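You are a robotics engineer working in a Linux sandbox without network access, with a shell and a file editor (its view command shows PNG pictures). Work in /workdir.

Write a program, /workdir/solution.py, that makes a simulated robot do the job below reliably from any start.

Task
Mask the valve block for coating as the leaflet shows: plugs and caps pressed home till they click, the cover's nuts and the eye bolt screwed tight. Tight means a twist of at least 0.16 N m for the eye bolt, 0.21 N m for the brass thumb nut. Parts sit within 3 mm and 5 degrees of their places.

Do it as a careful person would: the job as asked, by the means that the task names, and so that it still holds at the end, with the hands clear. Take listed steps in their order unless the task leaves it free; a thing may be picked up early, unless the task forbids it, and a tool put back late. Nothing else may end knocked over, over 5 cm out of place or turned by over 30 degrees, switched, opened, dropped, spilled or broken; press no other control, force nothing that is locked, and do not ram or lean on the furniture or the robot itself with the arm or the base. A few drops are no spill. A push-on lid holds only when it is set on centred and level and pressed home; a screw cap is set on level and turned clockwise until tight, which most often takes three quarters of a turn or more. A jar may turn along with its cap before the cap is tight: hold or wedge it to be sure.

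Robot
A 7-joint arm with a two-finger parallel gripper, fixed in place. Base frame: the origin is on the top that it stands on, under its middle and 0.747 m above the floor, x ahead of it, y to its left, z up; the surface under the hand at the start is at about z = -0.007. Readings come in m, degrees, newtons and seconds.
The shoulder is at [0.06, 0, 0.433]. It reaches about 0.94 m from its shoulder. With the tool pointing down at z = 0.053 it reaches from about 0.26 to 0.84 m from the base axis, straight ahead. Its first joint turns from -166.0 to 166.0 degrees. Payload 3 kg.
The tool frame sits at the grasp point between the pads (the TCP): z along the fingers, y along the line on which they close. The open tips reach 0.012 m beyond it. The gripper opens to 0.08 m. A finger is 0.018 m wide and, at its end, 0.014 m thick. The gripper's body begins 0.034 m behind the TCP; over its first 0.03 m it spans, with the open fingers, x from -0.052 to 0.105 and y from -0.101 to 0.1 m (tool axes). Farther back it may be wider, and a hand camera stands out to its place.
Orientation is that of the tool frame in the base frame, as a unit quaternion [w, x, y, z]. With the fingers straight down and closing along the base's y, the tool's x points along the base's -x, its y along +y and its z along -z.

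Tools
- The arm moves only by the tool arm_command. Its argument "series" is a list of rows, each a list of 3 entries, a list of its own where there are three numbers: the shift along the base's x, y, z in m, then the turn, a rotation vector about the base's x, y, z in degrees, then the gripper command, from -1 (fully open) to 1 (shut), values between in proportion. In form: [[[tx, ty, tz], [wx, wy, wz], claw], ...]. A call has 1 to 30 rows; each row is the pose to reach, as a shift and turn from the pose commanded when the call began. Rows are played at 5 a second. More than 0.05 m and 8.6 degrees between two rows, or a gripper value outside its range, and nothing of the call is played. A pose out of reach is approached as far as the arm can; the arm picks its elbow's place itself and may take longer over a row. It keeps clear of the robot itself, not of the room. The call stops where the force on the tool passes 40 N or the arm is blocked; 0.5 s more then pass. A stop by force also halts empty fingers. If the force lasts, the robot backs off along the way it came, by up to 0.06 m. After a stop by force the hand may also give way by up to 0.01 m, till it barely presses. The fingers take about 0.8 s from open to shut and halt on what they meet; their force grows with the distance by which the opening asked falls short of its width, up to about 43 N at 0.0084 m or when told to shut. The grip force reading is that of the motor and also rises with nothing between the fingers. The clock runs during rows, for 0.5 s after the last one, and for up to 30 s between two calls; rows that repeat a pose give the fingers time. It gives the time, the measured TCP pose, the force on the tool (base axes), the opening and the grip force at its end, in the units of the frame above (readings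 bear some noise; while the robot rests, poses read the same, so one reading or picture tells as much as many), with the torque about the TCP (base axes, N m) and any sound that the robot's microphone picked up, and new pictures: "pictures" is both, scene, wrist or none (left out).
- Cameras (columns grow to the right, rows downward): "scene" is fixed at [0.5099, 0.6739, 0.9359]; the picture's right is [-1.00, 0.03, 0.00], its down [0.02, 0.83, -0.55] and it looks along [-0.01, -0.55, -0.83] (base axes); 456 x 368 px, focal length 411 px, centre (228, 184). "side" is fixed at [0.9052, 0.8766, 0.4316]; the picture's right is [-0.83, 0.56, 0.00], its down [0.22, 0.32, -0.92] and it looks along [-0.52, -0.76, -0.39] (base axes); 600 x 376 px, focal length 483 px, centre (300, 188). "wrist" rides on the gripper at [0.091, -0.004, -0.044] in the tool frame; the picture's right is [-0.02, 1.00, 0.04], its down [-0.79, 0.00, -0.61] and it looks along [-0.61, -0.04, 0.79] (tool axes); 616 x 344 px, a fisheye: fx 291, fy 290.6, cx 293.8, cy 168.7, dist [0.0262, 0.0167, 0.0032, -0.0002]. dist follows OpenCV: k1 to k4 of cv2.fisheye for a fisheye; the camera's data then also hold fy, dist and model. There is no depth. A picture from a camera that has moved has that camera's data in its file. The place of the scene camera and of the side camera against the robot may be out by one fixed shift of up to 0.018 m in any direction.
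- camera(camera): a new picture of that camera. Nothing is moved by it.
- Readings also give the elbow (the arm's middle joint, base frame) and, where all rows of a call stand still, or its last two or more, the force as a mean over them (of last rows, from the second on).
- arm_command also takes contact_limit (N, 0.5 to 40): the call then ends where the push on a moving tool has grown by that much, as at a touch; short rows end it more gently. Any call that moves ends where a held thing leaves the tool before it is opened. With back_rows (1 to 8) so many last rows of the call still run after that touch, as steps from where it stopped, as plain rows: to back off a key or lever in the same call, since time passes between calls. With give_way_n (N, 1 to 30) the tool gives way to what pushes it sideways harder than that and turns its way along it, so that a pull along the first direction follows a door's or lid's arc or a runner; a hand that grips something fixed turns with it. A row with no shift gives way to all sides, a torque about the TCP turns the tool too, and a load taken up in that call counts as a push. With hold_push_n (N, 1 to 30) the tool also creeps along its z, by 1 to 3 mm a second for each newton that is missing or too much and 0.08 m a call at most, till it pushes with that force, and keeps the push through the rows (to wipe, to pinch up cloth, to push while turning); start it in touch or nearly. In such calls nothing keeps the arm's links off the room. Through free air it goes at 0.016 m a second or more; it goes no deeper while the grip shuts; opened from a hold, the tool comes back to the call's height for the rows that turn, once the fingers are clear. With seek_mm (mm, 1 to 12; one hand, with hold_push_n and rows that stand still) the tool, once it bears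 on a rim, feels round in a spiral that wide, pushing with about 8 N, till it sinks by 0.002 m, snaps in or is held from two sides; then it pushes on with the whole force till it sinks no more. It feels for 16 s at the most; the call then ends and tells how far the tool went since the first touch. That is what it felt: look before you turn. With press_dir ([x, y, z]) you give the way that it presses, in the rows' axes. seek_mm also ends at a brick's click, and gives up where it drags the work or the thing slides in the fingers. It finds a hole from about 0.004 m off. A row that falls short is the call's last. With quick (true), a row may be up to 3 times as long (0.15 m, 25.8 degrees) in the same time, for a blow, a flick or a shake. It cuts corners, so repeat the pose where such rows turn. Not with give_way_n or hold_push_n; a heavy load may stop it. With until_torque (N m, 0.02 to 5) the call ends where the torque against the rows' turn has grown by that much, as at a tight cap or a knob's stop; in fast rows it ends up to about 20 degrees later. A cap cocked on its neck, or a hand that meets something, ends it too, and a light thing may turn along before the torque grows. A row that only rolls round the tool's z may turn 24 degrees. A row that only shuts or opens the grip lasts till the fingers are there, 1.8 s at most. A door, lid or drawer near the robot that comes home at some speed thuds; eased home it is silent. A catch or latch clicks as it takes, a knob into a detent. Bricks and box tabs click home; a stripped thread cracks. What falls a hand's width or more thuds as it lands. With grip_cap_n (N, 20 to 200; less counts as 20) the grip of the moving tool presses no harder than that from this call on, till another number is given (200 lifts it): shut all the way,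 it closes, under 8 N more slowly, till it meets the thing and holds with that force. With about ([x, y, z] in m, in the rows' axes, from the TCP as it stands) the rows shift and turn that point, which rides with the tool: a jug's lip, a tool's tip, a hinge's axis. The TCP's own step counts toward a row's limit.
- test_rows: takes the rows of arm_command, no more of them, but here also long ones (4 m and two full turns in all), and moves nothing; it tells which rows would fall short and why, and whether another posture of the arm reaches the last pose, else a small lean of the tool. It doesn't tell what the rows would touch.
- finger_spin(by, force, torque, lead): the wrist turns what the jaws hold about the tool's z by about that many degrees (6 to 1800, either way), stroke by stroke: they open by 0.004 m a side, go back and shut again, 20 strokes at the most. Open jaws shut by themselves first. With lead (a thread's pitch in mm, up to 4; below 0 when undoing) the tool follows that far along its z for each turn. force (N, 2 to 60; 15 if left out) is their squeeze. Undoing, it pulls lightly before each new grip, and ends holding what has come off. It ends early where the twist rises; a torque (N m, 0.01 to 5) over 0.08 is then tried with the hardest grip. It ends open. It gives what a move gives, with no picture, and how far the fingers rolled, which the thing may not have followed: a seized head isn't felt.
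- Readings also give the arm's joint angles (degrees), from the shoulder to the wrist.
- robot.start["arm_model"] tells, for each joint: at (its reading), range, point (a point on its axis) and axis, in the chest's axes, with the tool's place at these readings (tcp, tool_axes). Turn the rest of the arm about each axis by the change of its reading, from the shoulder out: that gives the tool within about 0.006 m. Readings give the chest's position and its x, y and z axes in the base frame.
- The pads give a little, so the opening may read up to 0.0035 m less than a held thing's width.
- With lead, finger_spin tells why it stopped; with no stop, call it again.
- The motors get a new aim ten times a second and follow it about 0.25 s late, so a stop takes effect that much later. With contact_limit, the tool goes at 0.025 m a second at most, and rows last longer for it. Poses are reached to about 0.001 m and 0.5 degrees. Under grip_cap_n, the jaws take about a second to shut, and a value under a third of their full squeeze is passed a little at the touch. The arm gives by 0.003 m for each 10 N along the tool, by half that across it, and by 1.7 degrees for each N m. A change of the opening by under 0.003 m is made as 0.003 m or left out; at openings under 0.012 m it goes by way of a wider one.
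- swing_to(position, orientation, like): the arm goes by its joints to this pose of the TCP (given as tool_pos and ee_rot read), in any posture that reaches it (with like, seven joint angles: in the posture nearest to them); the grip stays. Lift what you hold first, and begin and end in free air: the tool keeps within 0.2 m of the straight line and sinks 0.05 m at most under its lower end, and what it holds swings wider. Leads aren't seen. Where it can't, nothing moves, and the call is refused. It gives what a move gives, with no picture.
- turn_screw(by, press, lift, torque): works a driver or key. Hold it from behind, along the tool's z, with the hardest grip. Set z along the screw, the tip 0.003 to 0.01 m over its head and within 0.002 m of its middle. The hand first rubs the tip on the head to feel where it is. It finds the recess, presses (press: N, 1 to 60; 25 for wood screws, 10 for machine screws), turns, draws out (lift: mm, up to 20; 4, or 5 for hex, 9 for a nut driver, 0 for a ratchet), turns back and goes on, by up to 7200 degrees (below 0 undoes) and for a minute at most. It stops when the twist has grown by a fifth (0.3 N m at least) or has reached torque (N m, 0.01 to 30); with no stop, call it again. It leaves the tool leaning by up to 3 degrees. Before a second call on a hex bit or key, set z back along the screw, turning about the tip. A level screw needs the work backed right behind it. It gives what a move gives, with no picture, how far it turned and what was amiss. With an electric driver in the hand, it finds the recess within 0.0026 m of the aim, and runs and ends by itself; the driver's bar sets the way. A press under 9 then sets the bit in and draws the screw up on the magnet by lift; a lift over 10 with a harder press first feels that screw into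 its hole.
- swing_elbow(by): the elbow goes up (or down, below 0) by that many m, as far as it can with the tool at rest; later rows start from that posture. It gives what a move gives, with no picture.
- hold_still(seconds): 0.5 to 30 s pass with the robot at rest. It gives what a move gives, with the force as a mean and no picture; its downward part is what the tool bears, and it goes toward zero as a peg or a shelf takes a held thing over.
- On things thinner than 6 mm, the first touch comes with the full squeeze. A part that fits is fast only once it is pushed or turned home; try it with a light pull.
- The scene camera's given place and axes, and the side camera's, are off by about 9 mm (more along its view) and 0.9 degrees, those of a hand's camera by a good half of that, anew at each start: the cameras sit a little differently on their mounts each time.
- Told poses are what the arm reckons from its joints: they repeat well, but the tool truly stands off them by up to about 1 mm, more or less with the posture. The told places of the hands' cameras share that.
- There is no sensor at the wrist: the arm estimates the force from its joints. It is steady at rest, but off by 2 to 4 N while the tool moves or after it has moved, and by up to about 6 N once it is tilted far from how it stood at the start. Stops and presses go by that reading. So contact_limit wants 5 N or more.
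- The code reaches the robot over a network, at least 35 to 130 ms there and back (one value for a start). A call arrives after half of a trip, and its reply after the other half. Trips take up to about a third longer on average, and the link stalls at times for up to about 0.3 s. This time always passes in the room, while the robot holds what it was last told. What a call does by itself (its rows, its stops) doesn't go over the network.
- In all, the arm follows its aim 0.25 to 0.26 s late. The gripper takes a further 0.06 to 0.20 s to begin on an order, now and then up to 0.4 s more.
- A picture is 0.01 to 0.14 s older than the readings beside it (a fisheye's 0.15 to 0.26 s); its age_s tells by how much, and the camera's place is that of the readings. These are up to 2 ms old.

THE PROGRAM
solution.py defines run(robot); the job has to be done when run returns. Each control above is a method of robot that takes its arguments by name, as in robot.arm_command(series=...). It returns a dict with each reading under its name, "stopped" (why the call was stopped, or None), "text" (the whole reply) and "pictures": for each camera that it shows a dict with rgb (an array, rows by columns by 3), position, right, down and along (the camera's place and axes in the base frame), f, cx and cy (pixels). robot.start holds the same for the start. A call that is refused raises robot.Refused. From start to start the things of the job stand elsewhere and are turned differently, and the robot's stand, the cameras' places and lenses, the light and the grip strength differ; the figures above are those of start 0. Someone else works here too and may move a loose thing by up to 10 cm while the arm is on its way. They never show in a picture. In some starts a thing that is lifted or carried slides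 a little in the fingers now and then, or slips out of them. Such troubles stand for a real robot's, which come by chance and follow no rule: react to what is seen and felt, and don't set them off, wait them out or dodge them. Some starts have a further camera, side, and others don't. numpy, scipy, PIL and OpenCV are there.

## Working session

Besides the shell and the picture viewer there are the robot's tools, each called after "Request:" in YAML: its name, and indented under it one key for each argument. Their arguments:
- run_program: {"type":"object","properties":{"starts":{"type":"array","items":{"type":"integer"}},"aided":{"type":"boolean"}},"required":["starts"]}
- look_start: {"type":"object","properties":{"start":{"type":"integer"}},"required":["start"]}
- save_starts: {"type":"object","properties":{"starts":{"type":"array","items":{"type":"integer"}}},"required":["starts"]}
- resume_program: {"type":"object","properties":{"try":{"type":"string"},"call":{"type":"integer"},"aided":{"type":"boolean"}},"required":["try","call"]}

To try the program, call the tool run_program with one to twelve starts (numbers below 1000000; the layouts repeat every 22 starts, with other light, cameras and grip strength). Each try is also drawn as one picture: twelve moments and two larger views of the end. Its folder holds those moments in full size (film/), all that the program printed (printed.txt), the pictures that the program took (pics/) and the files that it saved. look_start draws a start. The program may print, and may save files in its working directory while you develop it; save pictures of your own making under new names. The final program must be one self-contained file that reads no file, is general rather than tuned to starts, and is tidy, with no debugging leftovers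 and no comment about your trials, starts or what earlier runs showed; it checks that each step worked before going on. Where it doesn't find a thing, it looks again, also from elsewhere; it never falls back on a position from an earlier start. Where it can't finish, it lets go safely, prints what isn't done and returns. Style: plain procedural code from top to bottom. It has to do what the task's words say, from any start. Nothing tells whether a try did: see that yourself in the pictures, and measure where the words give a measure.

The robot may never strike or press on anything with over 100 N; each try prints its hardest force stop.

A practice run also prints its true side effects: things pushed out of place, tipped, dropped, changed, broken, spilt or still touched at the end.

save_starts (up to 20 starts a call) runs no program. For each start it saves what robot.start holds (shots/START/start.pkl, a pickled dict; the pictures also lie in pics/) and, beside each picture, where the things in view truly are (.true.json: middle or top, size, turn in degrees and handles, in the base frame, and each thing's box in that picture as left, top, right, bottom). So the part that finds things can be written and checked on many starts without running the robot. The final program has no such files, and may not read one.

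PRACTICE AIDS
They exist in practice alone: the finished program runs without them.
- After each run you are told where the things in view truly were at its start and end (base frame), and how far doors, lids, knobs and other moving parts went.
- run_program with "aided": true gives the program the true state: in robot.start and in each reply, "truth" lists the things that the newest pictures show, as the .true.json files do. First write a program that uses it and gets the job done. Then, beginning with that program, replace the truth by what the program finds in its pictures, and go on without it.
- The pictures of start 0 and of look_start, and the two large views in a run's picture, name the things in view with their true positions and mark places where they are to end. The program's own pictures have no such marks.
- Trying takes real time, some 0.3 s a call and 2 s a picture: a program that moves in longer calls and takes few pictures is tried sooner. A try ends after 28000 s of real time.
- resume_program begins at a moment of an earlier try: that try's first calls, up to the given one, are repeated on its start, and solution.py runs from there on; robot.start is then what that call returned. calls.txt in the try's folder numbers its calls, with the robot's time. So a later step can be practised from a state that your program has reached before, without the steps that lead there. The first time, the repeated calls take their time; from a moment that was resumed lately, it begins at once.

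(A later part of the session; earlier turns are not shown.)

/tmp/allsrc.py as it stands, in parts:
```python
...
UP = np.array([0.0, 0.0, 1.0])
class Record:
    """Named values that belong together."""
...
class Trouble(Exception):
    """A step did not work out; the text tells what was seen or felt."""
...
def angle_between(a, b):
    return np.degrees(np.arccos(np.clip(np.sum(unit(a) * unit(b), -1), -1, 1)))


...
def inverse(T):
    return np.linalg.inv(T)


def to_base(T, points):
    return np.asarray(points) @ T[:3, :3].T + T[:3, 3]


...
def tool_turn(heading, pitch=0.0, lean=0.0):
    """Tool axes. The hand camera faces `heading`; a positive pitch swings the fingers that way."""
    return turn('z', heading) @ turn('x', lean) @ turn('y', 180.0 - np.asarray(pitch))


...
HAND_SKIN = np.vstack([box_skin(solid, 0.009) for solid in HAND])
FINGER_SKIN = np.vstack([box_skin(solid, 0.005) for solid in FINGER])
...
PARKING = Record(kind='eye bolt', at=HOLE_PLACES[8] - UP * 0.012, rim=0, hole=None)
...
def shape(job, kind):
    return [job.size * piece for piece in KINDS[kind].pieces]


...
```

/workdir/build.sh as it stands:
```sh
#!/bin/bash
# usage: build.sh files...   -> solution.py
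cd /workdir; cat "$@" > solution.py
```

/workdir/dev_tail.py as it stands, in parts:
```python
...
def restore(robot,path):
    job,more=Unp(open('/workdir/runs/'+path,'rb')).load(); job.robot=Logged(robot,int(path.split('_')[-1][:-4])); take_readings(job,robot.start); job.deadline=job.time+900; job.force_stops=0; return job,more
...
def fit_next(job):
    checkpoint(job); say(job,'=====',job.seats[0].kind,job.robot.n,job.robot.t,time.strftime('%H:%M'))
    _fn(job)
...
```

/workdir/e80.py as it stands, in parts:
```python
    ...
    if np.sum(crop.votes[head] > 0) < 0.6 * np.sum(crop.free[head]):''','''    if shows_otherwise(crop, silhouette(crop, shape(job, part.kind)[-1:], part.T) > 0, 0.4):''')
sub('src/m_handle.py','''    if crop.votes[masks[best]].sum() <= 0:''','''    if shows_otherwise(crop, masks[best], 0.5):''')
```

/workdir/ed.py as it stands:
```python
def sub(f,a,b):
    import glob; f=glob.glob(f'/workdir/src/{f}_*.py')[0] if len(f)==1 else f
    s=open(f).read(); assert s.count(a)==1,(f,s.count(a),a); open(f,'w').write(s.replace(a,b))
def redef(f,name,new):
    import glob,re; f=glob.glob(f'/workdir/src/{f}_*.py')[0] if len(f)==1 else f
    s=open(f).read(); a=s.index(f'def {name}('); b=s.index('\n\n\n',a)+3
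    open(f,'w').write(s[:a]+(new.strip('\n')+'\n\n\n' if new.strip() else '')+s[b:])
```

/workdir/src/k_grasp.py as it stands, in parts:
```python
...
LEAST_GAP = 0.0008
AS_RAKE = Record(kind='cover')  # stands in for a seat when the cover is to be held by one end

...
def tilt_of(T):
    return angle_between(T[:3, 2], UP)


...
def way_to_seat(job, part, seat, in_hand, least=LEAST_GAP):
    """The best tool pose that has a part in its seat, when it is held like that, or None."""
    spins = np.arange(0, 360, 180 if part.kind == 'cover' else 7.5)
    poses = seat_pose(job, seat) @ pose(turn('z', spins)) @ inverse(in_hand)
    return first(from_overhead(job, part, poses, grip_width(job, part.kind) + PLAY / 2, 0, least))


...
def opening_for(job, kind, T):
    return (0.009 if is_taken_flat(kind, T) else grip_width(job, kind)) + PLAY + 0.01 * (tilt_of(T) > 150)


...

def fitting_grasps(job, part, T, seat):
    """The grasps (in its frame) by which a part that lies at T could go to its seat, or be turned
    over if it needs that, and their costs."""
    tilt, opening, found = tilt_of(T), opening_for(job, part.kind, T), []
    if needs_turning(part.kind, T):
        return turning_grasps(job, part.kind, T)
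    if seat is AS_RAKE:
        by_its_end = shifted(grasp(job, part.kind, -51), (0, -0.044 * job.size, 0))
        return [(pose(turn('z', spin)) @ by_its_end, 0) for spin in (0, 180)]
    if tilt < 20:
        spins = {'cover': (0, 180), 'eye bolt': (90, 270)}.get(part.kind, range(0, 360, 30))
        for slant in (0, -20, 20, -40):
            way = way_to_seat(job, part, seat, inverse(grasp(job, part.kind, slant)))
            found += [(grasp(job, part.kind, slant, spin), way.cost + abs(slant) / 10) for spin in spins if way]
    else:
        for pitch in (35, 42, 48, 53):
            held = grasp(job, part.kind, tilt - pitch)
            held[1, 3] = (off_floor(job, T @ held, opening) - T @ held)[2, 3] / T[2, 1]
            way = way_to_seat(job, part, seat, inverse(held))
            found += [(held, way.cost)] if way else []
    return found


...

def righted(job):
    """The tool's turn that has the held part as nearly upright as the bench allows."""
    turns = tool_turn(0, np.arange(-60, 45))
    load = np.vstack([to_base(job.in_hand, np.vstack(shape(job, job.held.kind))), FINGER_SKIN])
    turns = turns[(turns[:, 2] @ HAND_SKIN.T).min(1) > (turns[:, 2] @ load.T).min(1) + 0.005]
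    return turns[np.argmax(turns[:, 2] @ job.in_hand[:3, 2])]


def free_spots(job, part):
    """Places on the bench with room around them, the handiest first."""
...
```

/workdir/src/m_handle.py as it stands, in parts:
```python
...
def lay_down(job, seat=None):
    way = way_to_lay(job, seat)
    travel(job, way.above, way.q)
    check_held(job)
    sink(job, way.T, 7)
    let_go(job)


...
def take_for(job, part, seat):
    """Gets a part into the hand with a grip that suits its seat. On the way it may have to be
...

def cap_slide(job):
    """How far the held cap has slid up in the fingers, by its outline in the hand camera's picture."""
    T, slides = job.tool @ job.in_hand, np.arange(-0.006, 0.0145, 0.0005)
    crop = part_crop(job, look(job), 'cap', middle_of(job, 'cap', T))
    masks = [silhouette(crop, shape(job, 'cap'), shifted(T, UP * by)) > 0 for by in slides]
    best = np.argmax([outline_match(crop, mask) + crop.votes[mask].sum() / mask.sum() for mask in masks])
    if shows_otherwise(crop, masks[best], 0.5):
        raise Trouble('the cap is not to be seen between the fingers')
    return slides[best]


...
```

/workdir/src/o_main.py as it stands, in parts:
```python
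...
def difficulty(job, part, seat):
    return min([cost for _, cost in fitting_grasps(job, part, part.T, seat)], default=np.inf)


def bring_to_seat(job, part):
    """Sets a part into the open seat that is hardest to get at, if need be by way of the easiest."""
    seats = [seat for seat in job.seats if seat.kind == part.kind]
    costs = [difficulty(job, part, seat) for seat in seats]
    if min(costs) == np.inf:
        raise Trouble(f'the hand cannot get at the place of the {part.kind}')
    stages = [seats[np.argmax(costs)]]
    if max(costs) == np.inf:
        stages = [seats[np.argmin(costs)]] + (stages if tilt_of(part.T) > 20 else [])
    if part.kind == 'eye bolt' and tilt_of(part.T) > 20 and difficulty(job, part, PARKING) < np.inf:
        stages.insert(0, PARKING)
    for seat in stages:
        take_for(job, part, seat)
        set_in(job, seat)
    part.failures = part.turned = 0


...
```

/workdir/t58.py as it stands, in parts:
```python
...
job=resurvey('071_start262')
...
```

Request:
run_program:
  starts: [272,280,279,281]
  aided: true

```text
start 272: the program ran to its end; ended at 397 s after 267 calls; force stops 0; side effects: none; picture: runs/082_start272/film.png
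truly, at the start (base frame, m): flange cover middle [0.03, 0.369, -0.002], turned -22.0 degrees; red masking plug middle [0.644, 0.083, 0.004], turned -4.0 degrees; red masking plug middle [0.58, -0.013, 0.004], turned 91.0 degrees; blue masking plug middle [0.735, 0.094, 0.0], turned -77.0 degrees; blue masking plug middle [0.795, 0.098, 0.0], turned -79.0 degrees; blue masking plug middle [0.776, 0.195, 0.0], turned 136.0 degrees; green masking plug middle [0.49, 0.082, -0.001], turned -58.0 degrees; green masking plug middle [0.356, 0.374, -0.001], turned -34.0 degrees; yellow stud cap middle [0.267, 0.133, -0.001], turned -128.0 degrees; yellow stud cap middle [0.421, 0.043, -0.001], turned 69.0 degrees; yellow stud cap middle [0.159, 0.201, -0.001], turned 153.0 degrees; brass thumb nut middle [0.389, 0.014, 0.0], turned 143.0 degrees; brass thumb nut middle [0.421, 0.156, 0.0], turned -178.0 degrees; eye bolt middle [0.778, 0.039, -0.001], turned -64.0 degrees; plug holder middle [0.646, 0.169, 0.002], turned -15.0 degrees
truly, at the end (base frame, m): flange cover middle [0.03, 0.369, -0.002], turned -22.0 degrees; red masking plug middle [0.43, 0.253, 0.034], turned 33.0 degrees; red masking plug middle [0.639, 0.055, 0.002], turned -61.0 degrees; blue masking plug middle [0.735, 0.094, 0.0], turned -77.0 degrees; blue masking plug middle [0.795, 0.098, 0.0], turned -79.0 degrees; blue masking plug middle [0.776, 0.195, 0.0], turned 136.0 degrees; green masking plug middle [0.49, 0.082, -0.001], turned -58.0 degrees; green masking plug middle [0.356, 0.374, -0.001], turned -34.0 degrees; yellow stud cap middle [0.267, 0.133, -0.001], turned -128.0 degrees; yellow stud cap middle [0.421, 0.043, -0.001], turned 69.0 degrees; yellow stud cap middle [0.159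, 0.201, -0.001], turned 153.0 degrees; yellow stud cap middle [0.263, 0.022, -0.001], turned 165.0 degrees; brass thumb nut middle [0.389, 0.014, 0.0], turned 143.0 degrees; brass thumb nut middle [0.421, 0.156, 0.0], turned -178.0 degrees; eye bolt middle [0.778, 0.039, -0.001], turned -64.0 degrees; valve block middle [0.387, 0.264, 0.024], turned -15.0 degrees
Trying again, since the hand cannot get at the place of the red.
Trying again, since the hand cannot get at the place of the red.
Trying again, since the hand cannot get at the place of the red.
Trying again, since the hand cannot get at the place of the red.
Trying again, since the hand cannot get at the place of the red.
Trying again, since the hand cannot get at the place of the red.
Trying again, since the hand cannot get at the place of the red.
Trying again, since the hand cannot get at the place of the red.
Trying again, since the hand cannot get at the place of the red.
Trying again, since the hand cannot get at the place of the red.
Trying again, since the hand cannot get at the place of the red.
Trying again, since the hand cannot get at the place of the red.
Trying again, since the hand cannot get at the place of the red.
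Trying again, since the hand cannot get at the place of the red.
Stopped, since no try with a red has worked. Not fitted: red, blue, blue, blue, green, green, cap, cap, cap, cap, cover, nut, nut, eye bolt.

start 280: the program ran to its end; ended at 2090 s after 1286 calls; force stops 0; side effects: none; picture: runs/082_start280/film.png
truly, at the start (base frame, m): flange cover middle [0.465, 0.032, 0.004], turned 141.0 degrees; red masking plug middle [0.359, 0.184, 0.01], turned -84.0 degrees; red masking plug middle [0.455, 0.588, 0.01], turned 7.0 degrees; blue masking plug middle [0.557, 0.561, 0.006], turned -125.0 degrees; blue masking plug middle [0.397, 0.206, 0.006], turned -8.0 degrees; blue masking plug middle [0.337, 0.244, 0.006], turned 80.0 degrees; green masking plug middle [0.221, 0.423, 0.005], turned -143.0 degrees; green masking plug middle [0.378, 0.543, 0.005], turned 150.0 degrees; yellow stud cap middle [0.226, 0.049, 0.005], turned -90.0 degrees; yellow stud cap middle [0.576, 0.248, 0.005], turned 15.0 degrees; yellow stud cap middle [0.447, 0.237, 0.005], turned -162.0 degrees; yellow stud cap middle [0.568, 0.357, 0.005], turned 165.0 degrees; brass thumb nut middle [0.333, 0.007, 0.006], turned -94.0 degrees; brass thumb nut middle [0.519, 0.185, 0.006], turned 111.0 degrees; eye bolt middle [0.469, 0.339, 0.005], turned 12.0 degrees
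truly, at the end (base frame, m): flange cover middle [0.18, 0.234, 0.048], turned 48.0 degrees; red masking plug middle [0.323, 0.395, 0.042], turned -53.0 degrees; red masking plug middle [0.278, 0.344, 0.042], turned -30.0 degrees; blue masking plug middle [0.256, 0.319, 0.042], turned -37.0 degrees; blue masking plug middle [0.33, 0.343, 0.042], turned -91.0 degrees; blue masking plug middle [0.248, 0.371, 0.042], turned -149.0 degrees; green masking plug middle [0.3, 0.37, 0.042], turned 166.0 degrees; green masking plug middle [0.308, 0.318, 0.042], turned -160.0 degrees; yellow stud cap middle [0.287, 0.292, 0.051], turned 16.0 degrees; yellow stud cap middle [0.292, 0.422, 0.05], turned -128.0 degrees; yellow stud cap middle [0.224, 0.347, 0.05], turned 2.0 degrees; yellow stud cap middle [0.354, 0.367, 0.05], turned -72.0 degrees; brass thumb nut middle [0.154, 0.258, 0.064], turned 147.0 degrees; brass thumb nut middle [0.207, 0.211, 0.064], turned 79.0 degrees; eye bolt middle [0.224, 0.289, 0.051], turned -148.0 degrees; valve block middle [0.246, 0.309, 0.032], turned 48.0 degrees
Trying again, since a swing ended short: the held thing left the tool; the commanded pose is now the measured one.

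start 279: the program ran to its end; ended at 1869 s after 1151 calls; force stops 0; side effects: none; picture: runs/082_start279/film.png
truly, at the start (base frame, m): flange cover middle [0.282, -0.144, -0.003], turned 56.0 degrees; red masking plug middle [0.587, -0.293, 0.004], turned 20.0 degrees; red masking plug middle [0.771, -0.294, 0.004], turned 158.0 degrees; blue masking plug middle [0.517, -0.206, 0.0], turned 156.0 degrees; blue masking plug middle [0.663, -0.079, 0.0], turned -4.0 degrees; blue masking plug middle [0.522, -0.335, 0.0], turned -120.0 degrees; green masking plug middle [0.38, -0.229, -0.001], turned -80.0 degrees; green masking plug middle [0.589, -0.376, -0.001], turned -69.0 degrees; yellow stud cap middle [0.717, -0.37, -0.001], turned -163.0 degrees; yellow stud cap middle [0.741, -0.057, -0.001], turned -19.0 degrees; yellow stud cap middle [0.418, -0.173, -0.001], turned 170.0 degrees; yellow stud cap middle [0.83, -0.09, -0.001], turned 15.0 degrees; brass thumb nut middle [0.3, 0.105, 0.0], turned -138.0 degrees; brass thumb nut middle [0.249, 0.142, 0.0], turned 93.0 degrees; eye bolt middle [0.657, -0.383, -0.001], turned 108.0 degrees
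truly, at the end (base frame, m): flange cover middle [0.365, -0.057, 0.042], turned 166.0 degrees; red masking plug middle [0.573, -0.107, 0.036], turned -3.0 degrees; red masking plug middle [0.508, -0.091, 0.036], turned -100.0 degrees; blue masking plug middle [0.517, -0.053, 0.036], turned -40.0 degrees; blue masking plug middle [0.531, -0.138, 0.036], turned -137.0 degrees; blue masking plug middle [0.475, -0.083, 0.036], turned -110.0 degrees; green masking plug middle [0.499, -0.13, 0.036], turned -100.0 degrees; green masking plug middle [0.541, -0.099, 0.036], turned -17.0 degrees; yellow stud cap middle [0.583, -0.067, 0.044], turned -135.0 degrees; yellow stud cap middle [0.465, -0.124, 0.044], turned 14.0 degrees; yellow stud cap middle [0.485, -0.043, 0.044], turned -31.0 degrees; yellow stud cap middle [0.563, -0.148, 0.044], turned 11.0 degrees; brass thumb nut middle [0.357, -0.091, 0.057], turned -179.0 degrees; brass thumb nut middle [0.374, -0.022, 0.057], turned 53.0 degrees; eye bolt middle [0.434, -0.069, 0.045], turned -84.0 degrees; valve block middle [0.462, -0.08, 0.026], turned -14.0 degrees
Trying again, since the blue does not go into its place.
Trying again, since a swing ended short: the held thing left the tool; the commanded pose is now the measured one.

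start 281: the program ran to its end; ended at 1680 s after 1015 calls; force stops 0; side effects: none; picture: runs/082_start281/film.png
truly, at the start (base frame, m): flange cover middle [0.225, 0.298, 0.007], turned 125.0 degrees; red masking plug middle [0.794, 0.148, 0.013], turned 92.0 degrees; red masking plug middle [0.497, 0.093, 0.013], turned -135.0 degrees; blue masking plug middle [0.751, 0.092, 0.009], turned -68.0 degrees; blue masking plug middle [0.601, 0.032, 0.009], turned -79.0 degrees; blue masking plug middle [0.436, 0.131, 0.009], turned 74.0 degrees; green masking plug middle [0.592, 0.346, 0.008], turned 38.0 degrees; green masking plug middle [0.823, 0.337, 0.008], turned 49.0 degrees; yellow stud cap middle [0.367, 0.015, 0.008], turned 164.0 degrees; yellow stud cap middle [0.349, 0.098, 0.008], turned 89.0 degrees; yellow stud cap middle [0.636, 0.136, 0.008], turned -152.0 degrees; yellow stud cap middle [0.582, 0.144, 0.008], turned 51.0 degrees; brass thumb nut middle [0.267, 0.227, 0.009], turned 100.0 degrees; brass thumb nut middle [0.587, 0.097, 0.009], turned 141.0 degrees; eye bolt middle [0.84, 0.065, 0.008], turned -149.0 degrees; valve block middle [0.443, 0.233, 0.036], turned 6.0 degrees
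truly, at the end (base frame, m): flange cover middle [0.341, 0.219, 0.052], turned 6.0 degrees; red masking plug middle [0.49, 0.238, 0.046], turned -56.0 degrees; red masking plug middle [0.559, 0.246, 0.046], turned -120.0 degrees; blue masking plug middle [0.529, 0.201, 0.046], turned -95.0 degrees; blue masking plug middle [0.455, 0.233, 0.046], turned -77.0 degrees; blue masking plug middle [0.485, 0.278, 0.046], turned 41.0 degrees; green masking plug middle [0.495, 0.197, 0.046], turned -49.0 degrees; green masking plug middle [0.524, 0.242, 0.046], turned -72.0 degrees; yellow stud cap middle [0.554, 0.289, 0.055], turned -78.0 degrees; yellow stud cap middle [0.461, 0.191, 0.054], turned 161.0 degrees; yellow stud cap middle [0.564, 0.203, 0.054], turned -112.0 degrees; yellow stud cap middle [0.45, 0.276, 0.054], turned -130.0 degrees; brass thumb nut middle [0.336, 0.256, 0.068], turned -133.0 degrees; brass thumb nut middle [0.345, 0.183, 0.068], turned 82.0 degrees; eye bolt middle [0.411, 0.232, 0.055], turned 149.0 degrees; valve block middle [0.441, 0.232, 0.036], turned 7.0 degrees
Trying again, since the eye bolt no longer lies as it did.
```

```bash
cd /workdir && cp good/final_g.py solution.py; ls runs/082_start272 | tr '\n' ' '; cat G.sh; grep -v -E "hold_still|camera|swing_to" runs/082_start272/log.txt | cut -c1-190 | sed -n 1,90p
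```

```text
calls.txt ck_102.pkl ck_42.pkl film film.png log.txt pics printed.txt solution.py #!/bin/bash
# G.sh run_dir from_pattern : compact log
grep '#' /workdir/runs/$1/log.txt | cut -c5-${3:-140} | sed 's/masking //; s/yellow stud //; s/brass thumb //' | grep -v "likeliest 1\|^ pick\|^ inspect\|^ lay_down\|^ set_in\|checkpoint" | sed -n "/$2/,\$p"
1 2.8 swing {'q': [26, -9, 15, 131, -5, 77, -18], 'dq': 1, 'err': 0.3} [0.3879, 0.26, 0.4022] F [0.7, -1.0, -1.0] M -0.08 o 0.08 0.2
4 7.0 swing {'q': [46, -21, 13, 151, 38, 78, 39], 'dq': 0, 'err': 0.9} [0.1359, 0.3243, 0.3672] F [2.1, 0.4, -1.9] M -0.02 o 0.08 0.0
7 10.6 swing {'q': [55, -11, 4, 140, -7, 70, -18], 'dq': 0, 'err': 0.3} [0.2819, 0.321, 0.3579] F [-0.3, -1.0, -1.2] M -0.08 o 0.08 0.0
10 13.4 swing {'q': [46, -9, -2, 139, -22, 85, -27], 'dq': 2, 'err': 0.7} [0.3576, 0.1835, 0.3663] F [0.2, -1.4, -0.8] M 0.04 o 0.08 0.0
13 16.2 swing {'q': [40, 8, -6, 118, -14, 69, -39], 'dq': 0, 'err': 0.1} [0.5135, 0.259, 0.3578] F [0.6, -1.3, 0.4] M 0.01 o 0.08 0.0
16 19.5 swing {'q': [37, 4, -7, 132, -64, 32, -78], 'dq': 8, 'err': 1.0} [0.5759, 0.2545, 0.3529] F [-4.0, -3.5, -0.2] M 0.21 o 0.08 0.1
19 22.6 swing {'q': [19, -6, -10, 137, -26, 38, -111], 'dq': 0, 'err': 0.6} [0.5769, 0.0635, 0.383] F [-0.3, -2.3, 1.2] M 0.03 o 0.08 0.0
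22 32.0 swing {'q': [46, 25, -2, 134, -27, 36, -32], 'dq': 2, 'err': 0.7} [0.4105, 0.3032, 0.1379] F [0.2, 0.1, -0.6] M 0.05 o 0.08 0.0
25 34.9 swing {'q': [48, 33, 1, 124, -37, 57, -21], 'dq': 0, 'err': 0.5} [0.4075, 0.2916, 0.1204] F [-0.5, -1.0, -1.4] M 0.14 o 0.08 0.1
28 38.0 swing {'q': [39, 40, -2, 108, -1, 72, -3], 'dq': 0, 'err': 0.3} [0.4427, 0.28, 0.1213] F [0.6, -2.9, -1.6] M -0.1 o 0.08 0.0
31 41.0 swing {'q': [38, 26, -2, 133, 0, 41, -3], 'dq': 0, 'err': 0.2} [0.4164, 0.2592, 0.1287] F [0.1, -0.5, -0.7] M -0.09 o 0.08 0.1
34 44.1 swing {'q': [22, 39, -3, 112, 29, 64, 19], 'dq': 1, 'err': 0.7} [0.4934, 0.2262, 0.1159] F [1.8, 1.8, 0.6] M 0.11 o 0.08 0.0
37 46.8 swing {'q': [19, 31, 2, 128, 44, 52, 24], 'dq': 0, 'err': 0.0} [0.4455, 0.2347, 0.1218] F [2.2, 0.2, -0.2] M -0.07 o 0.08 0.1
40 53.7 swing {'q': [42, 34, 5, 118, -25, 67, -15], 'dq': 0, 'err': 0.4} [0.4152, 0.2939, 0.1417] F [-0.4, -0.7, -0.8] M -0.05 o 0.08 0.1
   # checkpoint 42
   # ===== red 42 54.9 16:50
43 56.7 swing {'q': [16, 51, -6, 102, -28, 59, -27], 'dq': 0, 'err': 0.7} [0.5942, 0.0191, 0.0546] F [2.1, -1.2, -1.5] M 0.03 o 0.08 0.1
   # likeliest 1 red 0.0 tilt 90 [0.581, -0.012, 0.004]
   # TROUBLE in inspect no red is to be made out where one was seen
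46 60.1 swing {'q': [16, 53, -2, 92, -16, 51, -33], 'dq': 0, 'err': 1.3} [0.6713, 0.1254, 0.0715] F [2.4, -1.0, -1.9] M -0.18 o 0.08 0.0
   # likeliest 1 red 0.96 tilt 90 [0.644, 0.083, 0.004]
49 64.9 swing {'q': [12, 51, -1, 95, -6, 52, -105], 'dq': 1, 'err': 0.5} [0.6527, 0.1017, 0.0727] F [1.2, -0.2, -0.4] M -0.05 o 0.08 0.0
50 67.4 swing {'q': [9, 49, -1, 98, 4, 53, -176], 'dq': 2, 'err': 0.8} [0.6355, 0.0827, 0.0756] F [0.9, 0.7, -0.3] M -0.08 o 0.08 0.0
   # likeliest 2 red 0.95 tilt 90 [0.644, 0.083, 0.004]
   # way_to_shift
53 75.0 arm_c {'grip_cap_n': 200, 'rows': (2, [0, 0, 0], 0.0, 0.02)} [0.6355, 0.0826, 0.0759] F [1.4, 0.9, 0.2] M -0.09 o 0.04 0.1
54 78.2 swing {'q': [12, 48, -3, 111, 6, 21, -82], 'dq': 1, 'err': 0.6} [0.6449, 0.0863, 0.0445] F [-0.3, -1.1, 0.9] M -0.05 o 0.04 0.0
   # refit 0.96 [-0.4  1.5 -0.6]
57 81.9 arm_c {'contact_limit': 10, 'rows': (9, [-0.4, 1.5, -40.0], 0.6, 0.02)} [0.6434, 0.0886, 0.0047] F [-0.4, -0.9, -1.1] M -0.07 o 0.04 0.1
58 83.9 arm_c {'grip_cap_n': 20, 'rows': (2, [0, 0, 0], 0.0, 1.0)} [0.6434, 0.0886, 0.0048] F [-0.4, -0.8, -1.1] M -0.08 o 0.0304 16.8
59 85.3 arm_c {'rows': (4, [0.0, 0.0, 40.0], 0.0, 1.0)} [0.6443, 0.0881, 0.0451] F [-0.5, -1.1, -0.6] M -0.27 o 0.0304 17.0
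60 87.5 swing {'q': [11, 50, -3, 102, 5, 25, -80], 'dq': 0, 'err': 0.4} [0.703, 0.0964, 0.0752] F [1.3, 0.1, 0.0] M -0.11 o 0.0304 16.8
61 90.7 swing {'q': [68, 31, 1, 150, 8, -4, 15], 'dq': 2, 'err': 0.6} [0.2244, 0.3783, 0.0753] F [0.1, -0.5, -0.6] M -0.17 o 0.0301 16.9
62 91.6 swing {'q': [67, 35, 2, 155, 8, -10, 16], 'dq': 2, 'err': 0.3} [0.1939, 0.326, 0.0454] F [1.8, -0.2, -0.9] M -0.21 o 0.0301 16.6
63 94.5 arm_c {'contact_limit': 7, 'rows': (11, [0.0, 0.0, -40.0], 0.0, 1.0)} [0.1939, 0.3262, 0.0051] F [-1.0, -1.1, 0.5] M 0.0 o 0.0301 17.0
64 95.9 arm_c {'grip_cap_n': 200, 'rows': (2, [0, 0, 0], 0.0, -0.08)} [0.1939, 0.3261, 0.0049] F [-1.0, -1.0, 0.7] M 0.0 o 0.0432 0.1
65 97.4 arm_c {'rows': (4, [0.0, 0.0, 40.0], 0.0, -0.08)} [0.1937, 0.3257, 0.0452] F [0.6, 0.3, -0.6] M -0.18 o 0.0432 0.1
66 99.2 swing {'q': [64, 31, 2, 138, 1, 31, 5], 'dq': 2, 'err': 0.6} [0.217, 0.3676, 0.0745] F [-0.5, -0.2, -0.4] M -0.07 o 0.0432 0.2
   # likeliest 1 red 0.96 tilt 90 [0.188, 0.32, 0.004]
69 103.9 swing {'q': [65, 29, 2, 144, -22, 27, -92], 'dq': 1, 'err': 0.4} [0.2107, 0.339, 0.0747] F [1.5, -1.3, -0.9] M -0.13 o 0.0432 0.0
70 106.9 swing {'q': [60, 27, 6, 149, -51, 24, -185], 'dq': 3, 'err': 0.4} [0.1925, 0.3126, 0.0763] F [-0.7, -0.8, 0.5] M -0.06 o 0.0432 0.0
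   # likeliest 2 red 0.96 tilt 90 [0.188, 0.32, 0.004]
73 110.0 arm_c {'grip_cap_n': 200, 'rows': (2, [0, 0, 0], 0.0, 0.34)} [0.1923, 0.3127, 0.0762] F [-0.5, -0.9, 0.4] M -0.08 o 0.0262 0.0
74 113.1 swing {'q': [68, 26, 4, 147, -51, 33, -96], 'dq': 0, 'err': 0.5} [0.1852, 0.3199, 0.0848] F [-0.3, -2.1, -0.1] M -0.02 o 0.0262 0.0
75 116.0 swing {'q': [74, 26, 4, 145, -52, 42, -8], 'dq': 1, 'err': 0.6} [0.1779, 0.3303, 0.0976] F [-2.1, -3.7, -1.8] M 0.23 o 0.0262 0.1
76 117.2 swing {'q': [74, 36, 3, 140, -54, 39, -5], 'dq': 1, 'err': 0.9} [0.1781, 0.3307, 0.0479] F [-0.9, -2.4, 0.1] M 0.22 o 0.0262 0.0
   # refit 0.97 [-0.3  0.4 -0.2]
79 121.0 arm_c {'contact_limit': 10, 'rows': (9, [-0.2, 0.5, -40.0], 0.2, 0.34)} [0.1778, 0.3307, 0.0078] F [-0.7, -3.1, -1.1] M 0.17 o 0.0262 0.0
80 122.8 arm_c {'grip_cap_n': 20, 'rows': (2, [0, 0, 0], 0.0, 1.0)} [0.1778, 0.3308, 0.0077] F [-0.7, -3.2, -0.6] M 0.18 o 0.0099 17.5
81 124.5 arm_c {'rows': (4, [0.0, 0.0, 40.0], 0.0, 1.0)} [0.1774, 0.3302, 0.0478] F [-1.0, -2.8, -1.7] M 0.03 o 0.0099 17.5
82 126.3 swing {'q': [73, 26, 5, 144, -52, 43, -7], 'dq': 0, 'err': 0.5} [0.1772, 0.3306, 0.0985] F [-0.2, -2.1, -2.1] M 0.02 o 0.0099 17.2
83 128.1 swing {'q': [64, 15, -2, 153, -59, 43, -15], 'dq': 1, 'err': 0.7} [0.274, 0.2571, 0.144] F [0.1, -3.3, -0.8] M 0.05 o 0.0099 17.7
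84 131.3 swing {'q': [48, 33, 2, 125, -34, 65, -98], 'dq': 1, 'err': 0.6} [0.386, 0.2572, 0.1242] F [0.2, -2.8, -3.1] M 0.11 o 0.0099 17.7
85 134.7 swing {'q': [33, 51, 5, 97, -10, 86, -182], 'dq': 2, 'err': 0.4} [0.433, 0.2554, 0.0908] F [-0.8, -1.9, -0.5] M 0.03 o 0.0099 17.5
86 136.3 arm_c {'contact_limit': 10, 'rows': (5, [0.0, 0.0, -23.4], 0.0, 1.0)} [0.4326, 0.2554, 0.0674] F [0.4, -1.4, 0.5] M 0.09 o 0.0099 17.6
87 138.7 arm_c {'contact_limit': 8, 'rows': (9, [0.0, 0.0, -16.6], 0.0, 1.0)} [0.4332, 0.2552, 0.0504] F [2.4, 0.1, -1.0] M 0.1 o 0.0102 18.2
88 139.9 arm_c {'grip_cap_n': 200, 'rows': (2, [0, 0, 0], 0.0, 0.52)} [0.4327, 0.2558, 0.0504] F [1.4, 1.1, -0.8] M 0.13 o 0.0192 0.2
89 141.4 arm_c {'rows': (4, [0.0, 0.0, 40.0], 0.0, 0.52)} [0.4326, 0.2556, 0.0912] F [1.0, -1.4, -2.0] M -0.08 o 0.0192 0.1
   # set_in None
90 144.2 swing {'q': [28, 27, 4, 136, -11, 14, -182], 'dq': 1, 'err': 0.7} [0.4816, 0.2825, 0.1322] F [0.4, -0.1, -1.0] M -0.22 o 0.0192 0.0
91 145.3 swing {'q': [28, 28, 4, 144, -13, 9, -181], 'dq': 2, 'err': 0.3} [0.4302, 0.2524, 0.1016] F [-0.4, -0.5, 0.2] M 0.01 o 0.0192 0.1
92 146.5 arm_c {'grip_cap_n': 200, 'rows': (2, [0, 0, 0], 0.0, 1.0)} [0.4299, 0.2524, 0.1014] F [-0.8, -0.7, -0.1] M -0.03 o 0.0 21.2
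95 150.1 arm_c {'contact_limit': 10, 'rows': (8, [0.0, 0.0, -35.0], 0.0, 1.0)} [0.4296, 0.2524, 0.067] F [1.6, 0.1, 0.6] M -0.02 o 0.0 21.0
96 153.6 arm_c {'contact_limit': 20, 'rows': (16, [0.0, 0.0, -15.0], 0.0, 1.0)} [0.4301, 0.2526, 0.0618] F [0.7, -0.8, -0.9] M -0.17 o 0.0 20.6 heard: snap stopped in row 14: the force on th
97 155.1 arm_c {'rows': (4, [0.0, 0.0, 40.0], 0.0, 1.0)} [0.4296, 0.2522, 0.1022] F [0.8, 0.6, -0.9] M -0.19 o 0.0 20.6
98 155.9 arm_c {'rows': (1, [0.0, 0.0, 2.0], 0.0, 1.0)} [0.4294, 0.2522, 0.1043] F [0.9, -0.6, -1.2] M -0.22 o 0.0 20.7
99 158.7 swing {'q': [33, 30, 6, 130, -21, 38, -96], 'dq': 1, 'err': 0.5} [0.4197, 0.2785, 0.1044] F [0.5, -0.9, -1.0] M -0.13 o 0.0 21.5
100 161.5 swing {'q': [42, 34, 5, 118, -26, 67, -14], 'dq': 0, 'err': 0.5} [0.4156, 0.2935, 0.1415] F [1.4, -3.5, -1.1] M -0.18 o 0.0 20.5
   # block_by_holes 8 [-0.17  0.35] -0.01
   # checkpoint 102
   # ===== red 102 162.6 16:51
103 164.5 swing {'q': [24, 56, -7, 94, -34, 58, -36], 'dq': 1, 'err': 0.5} [0.6436, 0.0912, 0.0545] F [-0.7, -1.6, -1.5] M 0.26 o 0.0 20.6
   # likeliest 1 red 0.97 tilt 111 [0.638, 0.055, 0.002]
106 167.9 swing {'q': [26, 51, -6, 93, -33, 62, -36], 'dq': 0, 'err': 1.2} [0.6515, 0.1288, 0.1003] F [0.4, -2.9, -0.4] M -0.12 o 0.0 21.1
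107 172.5 swing {'q': [15, 48, -3, 103, -25, 51, -164], 'dq': 1, 'err': 0.5} [0.6213, 0.0752, 0.0705] F [0.7, 0.8, 0.4] M 0.05 o 0.0 21.5
   # likeliest 2 red 0.97 tilt 111 [0.639, 0.055, 0.002]
   # TROUBLE in bring_to_seat the hand cannot get at the place of the red
110 175.3 arm_c {'rows': (3, [0.0, 0.0, 28.4], 0.0, 1.0)} [0.6215, 0.0755, 0.0992] F [1.3, -0.8, -0.6] M -0.07 o 0.0 21.2
111 178.0 swing {'q': [28, 39, 2, 111, -26, 60, -89], 'dq': 0, 'err': 0.5} [0.5306, 0.2064, 0.1181] F [2.4, -1.5, -1.4] M -0.15 o 0.0 20.1
112 180.6 swing {'q': [42, 34, 5, 118, -25, 67, -15], 'dq': 0, 'err': 0.1} [0.4153, 0.2936, 0.1418] F [-0.4, -2.7, -0.2] M -0.07 o 0.0 20.6
   # block_by_holes 8 [ 0.27 -0.09] -0.01
115 184.0 swing {'q': [16, 61, 0, 80, -28, 72, -28], 'dq': 0, 'err': 0.7} [0.6541, 0.0862, 0.055] F [1.0, 0.0, -1.7] M 0.0 o 0.0 20.4
   # likeliest 1 red 0.97 tilt 111 [0.638, 0.055, 0.002]
118 188.0 swing {'q': [-17, 48, 22, 101, -17, 10, -27], 'dq': 1, 'err': 0.7} [0.7852, 0.0731, 0.175] F [-0.6, -1.3, 0.1] M -0.17 o 0.0 21.6
119 189.4 swing {'q': [-19, 47, 19, 122, -20, -2, -28], 'dq': 1, 'err': 0.5} [0.6448, 0.0605, 0.0747] F [0.5, -1.0, -0.3] M -0.22 o 0.0 21.2
   # likeliest 2 red 0.95 tilt 111 [0.639, 0.055, 0.002]
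   # TROUBLE in bring_to_seat the hand cannot get at the place of the red
122 192.1 arm_c {'rows': (2, [0.0, 0.0, 23.9], 0.0, 1.0)} [0.6449, 0.0604, 0.0987] F [0.2, -1.4, 0.0] M -0.12 o 0.0 20.7
123 194.8 swing {'q': [42, 34, 6, 117, -26, 67, -15], 'dq': 0, 'err': 0.5} [0.415, 0.2934, 0.1422] F [0.5, -2.3, -1.0] M -0.04 o 0.0 21.1
   # block_by_holes 8 [-0.11 -0.07] 0.05
```

```bash
cd /workdir && cat > e84.py <<'E'
from ed import *
sub('src/k_grasp.py','''def fitting_grasps(job, part, T, seat):
    """The grasps (in its frame) by which a part that lies at T could go to its seat, or be turned
    over if it needs that, and their costs."""
    tilt, opening, found = tilt_of(T), opening_for(job, part.kind, T), []
''','''def fitting_grasps(job, part, T, seat):
    """The grasps (in its frame) by which a part that lies at T could go to its seat, and their costs.
    If it needs turning over, or no seat is given, they are those by which it can be tipped up."""
    tilt, opening, found = tilt_of(T), opening_for(job, part.kind, T), []
''')
sub('src/k_grasp.py','''        for slant in (0, -20, 20, -40):
''','''        for slant in (0, -20, 20, -40) if seat else ():
''')
sub('src/k_grasp.py','''            way = way_to_seat(job, part, seat, inverse(held))
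''','''            way = way_to_seat(job, part, seat, inverse(held)) if seat else Record(cost=-pitch / 10)
''')
redef('k','righted','''
def righted(job):
    """The tool's turn that has the held part as nearly upright as the bench allows.
    A red plug need only rest on its stem and flange."""
    turns, wanted = tool_turn(0, np.arange(-60, 45)), 72 if job.held.kind == 'red' else 0
    load = np.vstack([to_base(job.in_hand, np.vstack(shape(job, job.held.kind))), FINGER_SKIN])
    turns = turns[(turns[:, 2] @ HAND_SKIN.T).min(1) > (turns[:, 2] @ load.T).min(1) + 0.005]
    return turns[np.argmin(np.abs(angle_between(turns @ job.in_hand[:3, 2], UP) - wanted))]
''')
sub('src/m_handle.py','''def cap_slide(job):''','''def tip_up(job, part):
    """Lays a part down again with its head raised, so that it can be seated with the hand more upright."""
    take_for(job, part, None)
    job.rest_turn = righted(job)
    lay_down(job)


def cap_slide(job):''')
sub('src/o_main.py','''    if min(costs) == np.inf:
        raise Trouble(f'the hand cannot get at the place of the {part.kind}')
    stages = [seats[np.argmax(costs)]]
    if max(costs) == np.inf:
        stages = [seats[np.argmin(costs)]] + (stages if tilt_of(part.T) > 20 else [])
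    if part.kind == 'eye bolt' and tilt_of(part.T) > 20 and difficulty(job, part, PARKING) < np.inf:
        stages.insert(0, PARKING)
''','''    stages, lying = [seats[np.argmax(costs)]], tilt_of(part.T) > 20
    if part.kind == 'eye bolt' and lying and difficulty(job, part, PARKING) < np.inf:
        stages.insert(0, PARKING)
    elif min(costs) == np.inf:
        if lying:
            tip_up(job, part)
        raise Trouble(f'the hand could not have got the {part.kind} to its place')
    elif max(costs) == np.inf:
        stages = [seats[np.argmin(costs)]] + (stages if lying else [])
''')
E
python3 e84.py; cat m17.py; cat t58.py | head -40; grep -n "def \|checkpoint" dev_tail.py
```

```text
def run(robot):
    job,_=restore(robot,'071_start262/ck_1078.pkl'); job.aim=job.tool; job.goal=job.q
    try:
        rise(job)
        while job.seats:
            free_the_hand(job); fit_next(job)
    except (Trouble,GiveUp) as e: print('END',e)
spy('roll',lambda j,r,w,a,s:(round(a),'elbow',j.robot.last['elbow'][1],r))
from replay import *
job=resurvey('071_start262')
job.parts=[p for p in job.parts if p.kind=='eye bolt']
for seat in list(job.seats[:14]):
    p=Record(kind=seat.kind,seat=seat,T=seat_pose(job,seat),trust=4,misses=0,failures=0,turned=0,spread=1,is_rough=False)
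    p=Record(**{**vars(job.parts[0]),**vars(p)})
    job.parts.append(p)
    if length(p.T[:2,3]-(.544,.247))>.01:
        p.T=home_pose(job,p); job.filled.add(seat.hole); job.seats.remove(seat)
    p.at=middle_of(job,p.kind,p.T)
print([s.kind for s in job.seats]); job.claw=0.15
pickle.dump((job,{}),open('runs/071_start262/ck_1078.pkl','wb'))
6:    def __init__(s,robot,n=0):
8:    def __getattr__(s,name):
9:        def f(**a):
24:def say(job,*a): print('   #',*a,file=job.robot.f)
25:def checkpoint(job,**more):
27:    pickle.dump((job,more),open(f'ck_{r.n}.pkl','wb')); job.robot=r; say(job,'checkpoint',r.n)
29:    def find_class(s,m,n): return Record if n in('Record','SimpleNamespace') else super().find_class(m,n)
32:def restore(robot,path):
34:def true_near(job,at):
39:def spy(name,show):
41:    def g(job,*a,**k):
56:def slim(v): return dict(vars(v),rgb=np.uint8(v.rgb),log=None,free=v.free>.5)
59:def truth_of(job,at):
64:def load_err(job):
69:def fit_next(job):
70:    checkpoint(job); say(job,'=====',job.seats[0].kind,job.robot.n,job.robot.t,time.strftime('%H:%M'))
73:def new_job(robot): return _nj(Logged(robot))
74:def blk_d(j,r):
```

```bash
cd /workdir; cat > m18.py <<'E'

def run(robot):
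    job,_=restore(robot,'082_start272/ck_102.pkl')
    try:
        fit_next(job)
    except (Trouble,GiveUp) as e: print('END',e)
E
./build.sh src/*.py dev_tail.py m18.py; awk '$1>=312 && $1<=335' runs/079_start272/calls.txt | awk '{printf "%s:%s ", $1, $4}'
```

```text
312:hold_still 313:camera 314:swing_to 315:hold_still 316:camera 317:swing_to 318:swing_to 319:hold_still 320:camera 321:arm_command 322:swing_to 323:hold_still 324:camera 325:arm_command 326:swing_to 327:hold_still 328:camera 329:swing_to 330:hold_still 331:camera 332:swing_to 333:hold_still 334:camera 335:swing_to 
```

Request:
resume_program:
  try: "082_start272"
  call: 102
  aided: true

```text
start 272: the program ran to its end; ended at 498 s after 205 calls; force stops 0; side effects: none; picture: runs/083_start272/film.png
truly, at the start (base frame, m): flange cover middle [0.03, 0.369, -0.002], turned -22.0 degrees; red masking plug middle [0.644, 0.083, 0.004], turned -4.0 degrees; red masking plug middle [0.58, -0.013, 0.004], turned 91.0 degrees; blue masking plug middle [0.735, 0.094, 0.0], turned -77.0 degrees; blue masking plug middle [0.795, 0.098, 0.0], turned -79.0 degrees; blue masking plug middle [0.776, 0.195, 0.0], turned 136.0 degrees; green masking plug middle [0.49, 0.082, -0.001], turned -58.0 degrees; green masking plug middle [0.356, 0.374, -0.001], turned -34.0 degrees; yellow stud cap middle [0.267, 0.133, -0.001], turned -128.0 degrees; yellow stud cap middle [0.421, 0.043, -0.001], turned 69.0 degrees; yellow stud cap middle [0.159, 0.201, -0.001], turned 153.0 degrees; brass thumb nut middle [0.389, 0.014, 0.0], turned 143.0 degrees; brass thumb nut middle [0.421, 0.156, 0.0], turned -178.0 degrees; eye bolt middle [0.778, 0.039, -0.001], turned -64.0 degrees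; plug holder middle [0.646, 0.169, 0.002], turned -15.0 degrees
truly, at the end (base frame, m): flange cover middle [0.03, 0.369, -0.002], turned -22.0 degrees; red masking plug middle [0.43, 0.252, 0.034], turned 32.0 degrees; red masking plug middle [0.491, 0.235, 0.034], turned -13.0 degrees; blue masking plug middle [0.735, 0.094, 0.0], turned -77.0 degrees; blue masking plug middle [0.795, 0.098, 0.0], turned -79.0 degrees; blue masking plug middle [0.776, 0.195, 0.0], turned 136.0 degrees; green masking plug middle [0.49, 0.082, -0.001], turned -58.0 degrees; green masking plug middle [0.356, 0.374, -0.001], turned -34.0 degrees; yellow stud cap middle [0.267, 0.133, -0.001], turned -128.0 degrees; yellow stud cap middle [0.421, 0.043, -0.001], turned 69.0 degrees; yellow stud cap middle [0.159, 0.201, -0.001], turned 153.0 degrees; yellow stud cap middle [0.263, 0.022, -0.001], turned 165.0 degrees; brass thumb nut middle [0.389, 0.014, 0.0], turned 143.0 degrees; brass thumb nut middle [0.421, 0.156, 0.0], turned -178.0 degrees; eye bolt middle [0.778, 0.039, -0.001], turned -64.0 degrees; valve block middle [0.388, 0.263, 0.024], turned -15.0 degrees
Trying again, since the red will not lie so that it can be fitted.
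```

```bash
cd /workdir && grep -E "#|grip_cap_n': 20," runs/083_start272/log.txt | cut -c1-170 | head -70
```

```text
   # checkpoint 102
   # ===== red 102 0 17:21
   # likeliest 1 red 0.97 tilt 111 [0.638, 0.055, 0.002]
   # likeliest 2 red 0.97 tilt 111 [0.639, 0.055, 0.002]
   # way_to_shift
   # refit 0.97 [0.3 0.5 0.3]
116 184.6 arm_c {'grip_cap_n': 20, 'rows': (2, [0, 0, 0], 0.0, 1.0)} [0.6323, 0.05, 0.0054] F [1.1, -0.3, -1.1] M -0.04 o 0.0099 17.5
   # likeliest 1 red 0.97 tilt 111 [0.193, 0.325, 0.002]
   # likeliest 2 red 0.91 tilt 90 [0.193, 0.324, 0.004]
   # way_to_shift
   # refit 0.88 [-0.1 -0.1  0.7]
137 218.0 arm_c {'grip_cap_n': 20, 'rows': (2, [0, 0, 0], 0.0, 1.0)} [0.1842, 0.3218, 0.0049] F [0.5, -0.7, 1.1] M 0.02 o 0.0099 18.1
   # likeliest 1 red 0.98 tilt 72 [0.2, 0.326, 0.004]
   # likeliest 2 red 0.97 tilt 72 [0.201, 0.326, 0.004]
   # way_to_shift
   # refit 0.98 [-0.3 -0.1 -0.1]
157 248.7 arm_c {'grip_cap_n': 20, 'rows': (2, [0, 0, 0], 0.0, 1.0)} [0.1923, 0.3238, 0.0069] F [-0.2, 0.2, 0.0] M -0.11 o 0.0099 17.9
   # likeliest 1 red 0.98 tilt 72 [0.193, 0.323, 0.004]
   # likeliest 2 red 0.95 tilt 72 [0.194, 0.323, 0.004]
   # way_to_shift
   # refit 0.97 [-0.3  0.1  1.3]
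177 280.4 arm_c {'grip_cap_n': 20, 'rows': (2, [0, 0, 0], 0.0, 1.0)} [0.1857, 0.3201, 0.0071] F [-0.3, -1.6, 0.9] M -0.1 o 0.0099 16.9
   # likeliest 1 red 0.98 tilt 72 [0.193, 0.324, 0.004]
   # likeliest 2 red 0.95 tilt 72 [0.194, 0.324, 0.004]
   # way_to_shift
   # refit 0.98 [-0.4 -0.   0.7]
197 312.4 arm_c {'grip_cap_n': 20, 'rows': (2, [0, 0, 0], 0.0, 1.0)} [0.1854, 0.3212, 0.0077] F [1.3, -1.0, 0.0] M 0.07 o 0.0099 17.1
   # likeliest 1 red 0.98 tilt 72 [0.193, 0.324, 0.004]
   # likeliest 2 red 0.96 tilt 72 [0.193, 0.324, 0.004]
   # way_to_shift
   # refit 0.97 [-0.1 -0.2  0.4]
217 343.9 arm_c {'grip_cap_n': 20, 'rows': (2, [0, 0, 0], 0.0, 1.0)} [0.185, 0.3208, 0.0073] F [0.9, 0.4, -1.4] M 0.1 o 0.0099 17.5
   # likeliest 1 red 0.98 tilt 72 [0.193, 0.324, 0.004]
   # likeliest 2 red 0.97 tilt 72 [0.193, 0.324, 0.004]
   # way_to_shift
   # refit 0.98 [-0.1 -0.2  0. ]
237 374.9 arm_c {'grip_cap_n': 20, 'rows': (2, [0, 0, 0], 0.0, 1.0)} [0.185, 0.3211, 0.0068] F [0.2, -0.2, -0.3] M -0.01 o 0.0099 17.1
   # likeliest 1 red 0.98 tilt 72 [0.193, 0.324, 0.004]
   # likeliest 2 red 0.97 tilt 72 [0.193, 0.324, 0.004]
   # TROUBLE in bring_to_seat the red will not lie so that it can be fitted
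   # block_by_holes 7 [ 0.14 -0.  ] -0.01
   # likeliest 1 red 0.98 tilt 72 [0.193, 0.324, 0.004]
   # likeliest 2 red 0.96 tilt 72 [0.193, 0.324, 0.004]
   # way_to_shift
   # refit 0.98 [-0.5  0.  -0.1]
267 422.8 arm_c {'grip_cap_n': 20, 'rows': (2, [0, 0, 0], 0.0, 1.0)} [0.1848, 0.3214, 0.0075] F [0.4, -1.1, -1.0] M -0.01 o 0.0099 17.5
   # likeliest 1 red 0.97 tilt 72 [0.192, 0.321, 0.004]
   # likeliest 2 red 0.98 tilt 72 [0.192, 0.321, 0.004]
   # refit 0.96 [-0.1 -0.4 -1.2]
289 461.6 arm_c {'grip_cap_n': 20, 'rows': (2, [0, 0, 0], 0.0, 1.0)} [0.1841, 0.3329, 0.009] F [-1.4, -0.9, -0.8] M 0.21 o 0.0102 16.8
   # set_in None
```

```bash
cd /workdir && cat > e85.py <<'E'
from ed import *
sub('src/k_grasp.py','''AS_RAKE = Record(kind='cover')  # stands in for a seat when the cover is to be held by one end''','''AS_RAKE = Record()  # stands in for a seat when the cover is to be held by one end
TO_TIP_UP = Record()  # stands in for a seat when a lying plug is only to be tipped up''')
sub('src/k_grasp.py','''    """The grasps (in its frame) by which a part that lies at T could go to its seat, and their costs.
    If it needs turning over, or no seat is given, they are those by which it can be tipped up."""
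''','''    """The grasps (in its frame) by which a part that lies at T could go to its seat, or be turned
    over if it needs that, and their costs."""
''')
sub('src/k_grasp.py','''        for slant in (0, -20, 20, -40) if seat else ():
''','''        for slant in () if seat is TO_TIP_UP else (0, -20, 20, -40):
''')
sub('src/k_grasp.py','''way_to_seat(job, part, seat, inverse(held)) if seat else Record(cost=-pitch / 10)''','''Record(cost=-pitch / 10) if seat is TO_TIP_UP else way_to_seat(job, part, seat, inverse(held))''')
sub('src/m_handle.py','take_for(job, part, None)','take_for(job, part, TO_TIP_UP)')
E
python3 e85.py; grep -n "seat.kind" src/k_grasp.py src/m_handle.py; ./build.sh src/*.py dev_tail.py m18.py
```

```text
src/m_handle.py:198:        raise Trouble(f'the {seat.kind} cannot be brought to its place in this grip')
src/m_handle.py:203:    if seat.kind == 'cap':
```

Request:
resume_program:
  try: "082_start272"
  call: 102
  aided: true

```text
start 272: the program ran to its end; ended at 337 s after 98 calls; force stops 0; side effects: none; picture: runs/084_start272/film.png
truly, at the start (base frame, m): flange cover middle [0.03, 0.369, -0.002], turned -22.0 degrees; red masking plug middle [0.644, 0.083, 0.004], turned -4.0 degrees; red masking plug middle [0.58, -0.013, 0.004], turned 91.0 degrees; blue masking plug middle [0.735, 0.094, 0.0], turned -77.0 degrees; blue masking plug middle [0.795, 0.098, 0.0], turned -79.0 degrees; blue masking plug middle [0.776, 0.195, 0.0], turned 136.0 degrees; green masking plug middle [0.49, 0.082, -0.001], turned -58.0 degrees; green masking plug middle [0.356, 0.374, -0.001], turned -34.0 degrees; yellow stud cap middle [0.267, 0.133, -0.001], turned -128.0 degrees; yellow stud cap middle [0.421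, 0.043, -0.001], turned 69.0 degrees; yellow stud cap middle [0.159, 0.201, -0.001], turned 153.0 degrees; brass thumb nut middle [0.389, 0.014, 0.0], turned 143.0 degrees; brass thumb nut middle [0.421, 0.156, 0.0], turned -178.0 degrees; eye bolt middle [0.778, 0.039, -0.001], turned -64.0 degrees; plug holder middle [0.646, 0.169, 0.002], turned -15.0 degrees
truly, at the end (base frame, m): flange cover middle [0.03, 0.369, -0.002], turned -22.0 degrees; red masking plug middle [0.43, 0.253, 0.034], turned 33.0 degrees; red masking plug middle [0.491, 0.237, 0.034], turned -13.0 degrees; blue masking plug middle [0.735, 0.094, 0.0], turned -77.0 degrees; blue masking plug middle [0.795, 0.098, 0.0], turned -79.0 degrees; blue masking plug middle [0.776, 0.195, 0.0], turned 136.0 degrees; green masking plug middle [0.49, 0.082, -0.001], turned -58.0 degrees; green masking plug middle [0.356, 0.374, -0.001], turned -34.0 degrees; yellow stud cap middle [0.267, 0.133, -0.001], turned -128.0 degrees; yellow stud cap middle [0.421, 0.043, -0.001], turned 69.0 degrees; yellow stud cap middle [0.159, 0.201, -0.001], turned 153.0 degrees; yellow stud cap middle [0.263, 0.022, -0.001], turned 165.0 degrees; brass thumb nut middle [0.389, 0.014, 0.0], turned 143.0 degrees; brass thumb nut middle [0.421, 0.156, 0.0], turned -178.0 degrees; eye bolt middle [0.778, 0.039, -0.001], turned -64.0 degrees; valve block middle [0.387, 0.264, 0.024], turned -15.0 degrees
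Trying again, since the hand could not have got the red to its place.
```

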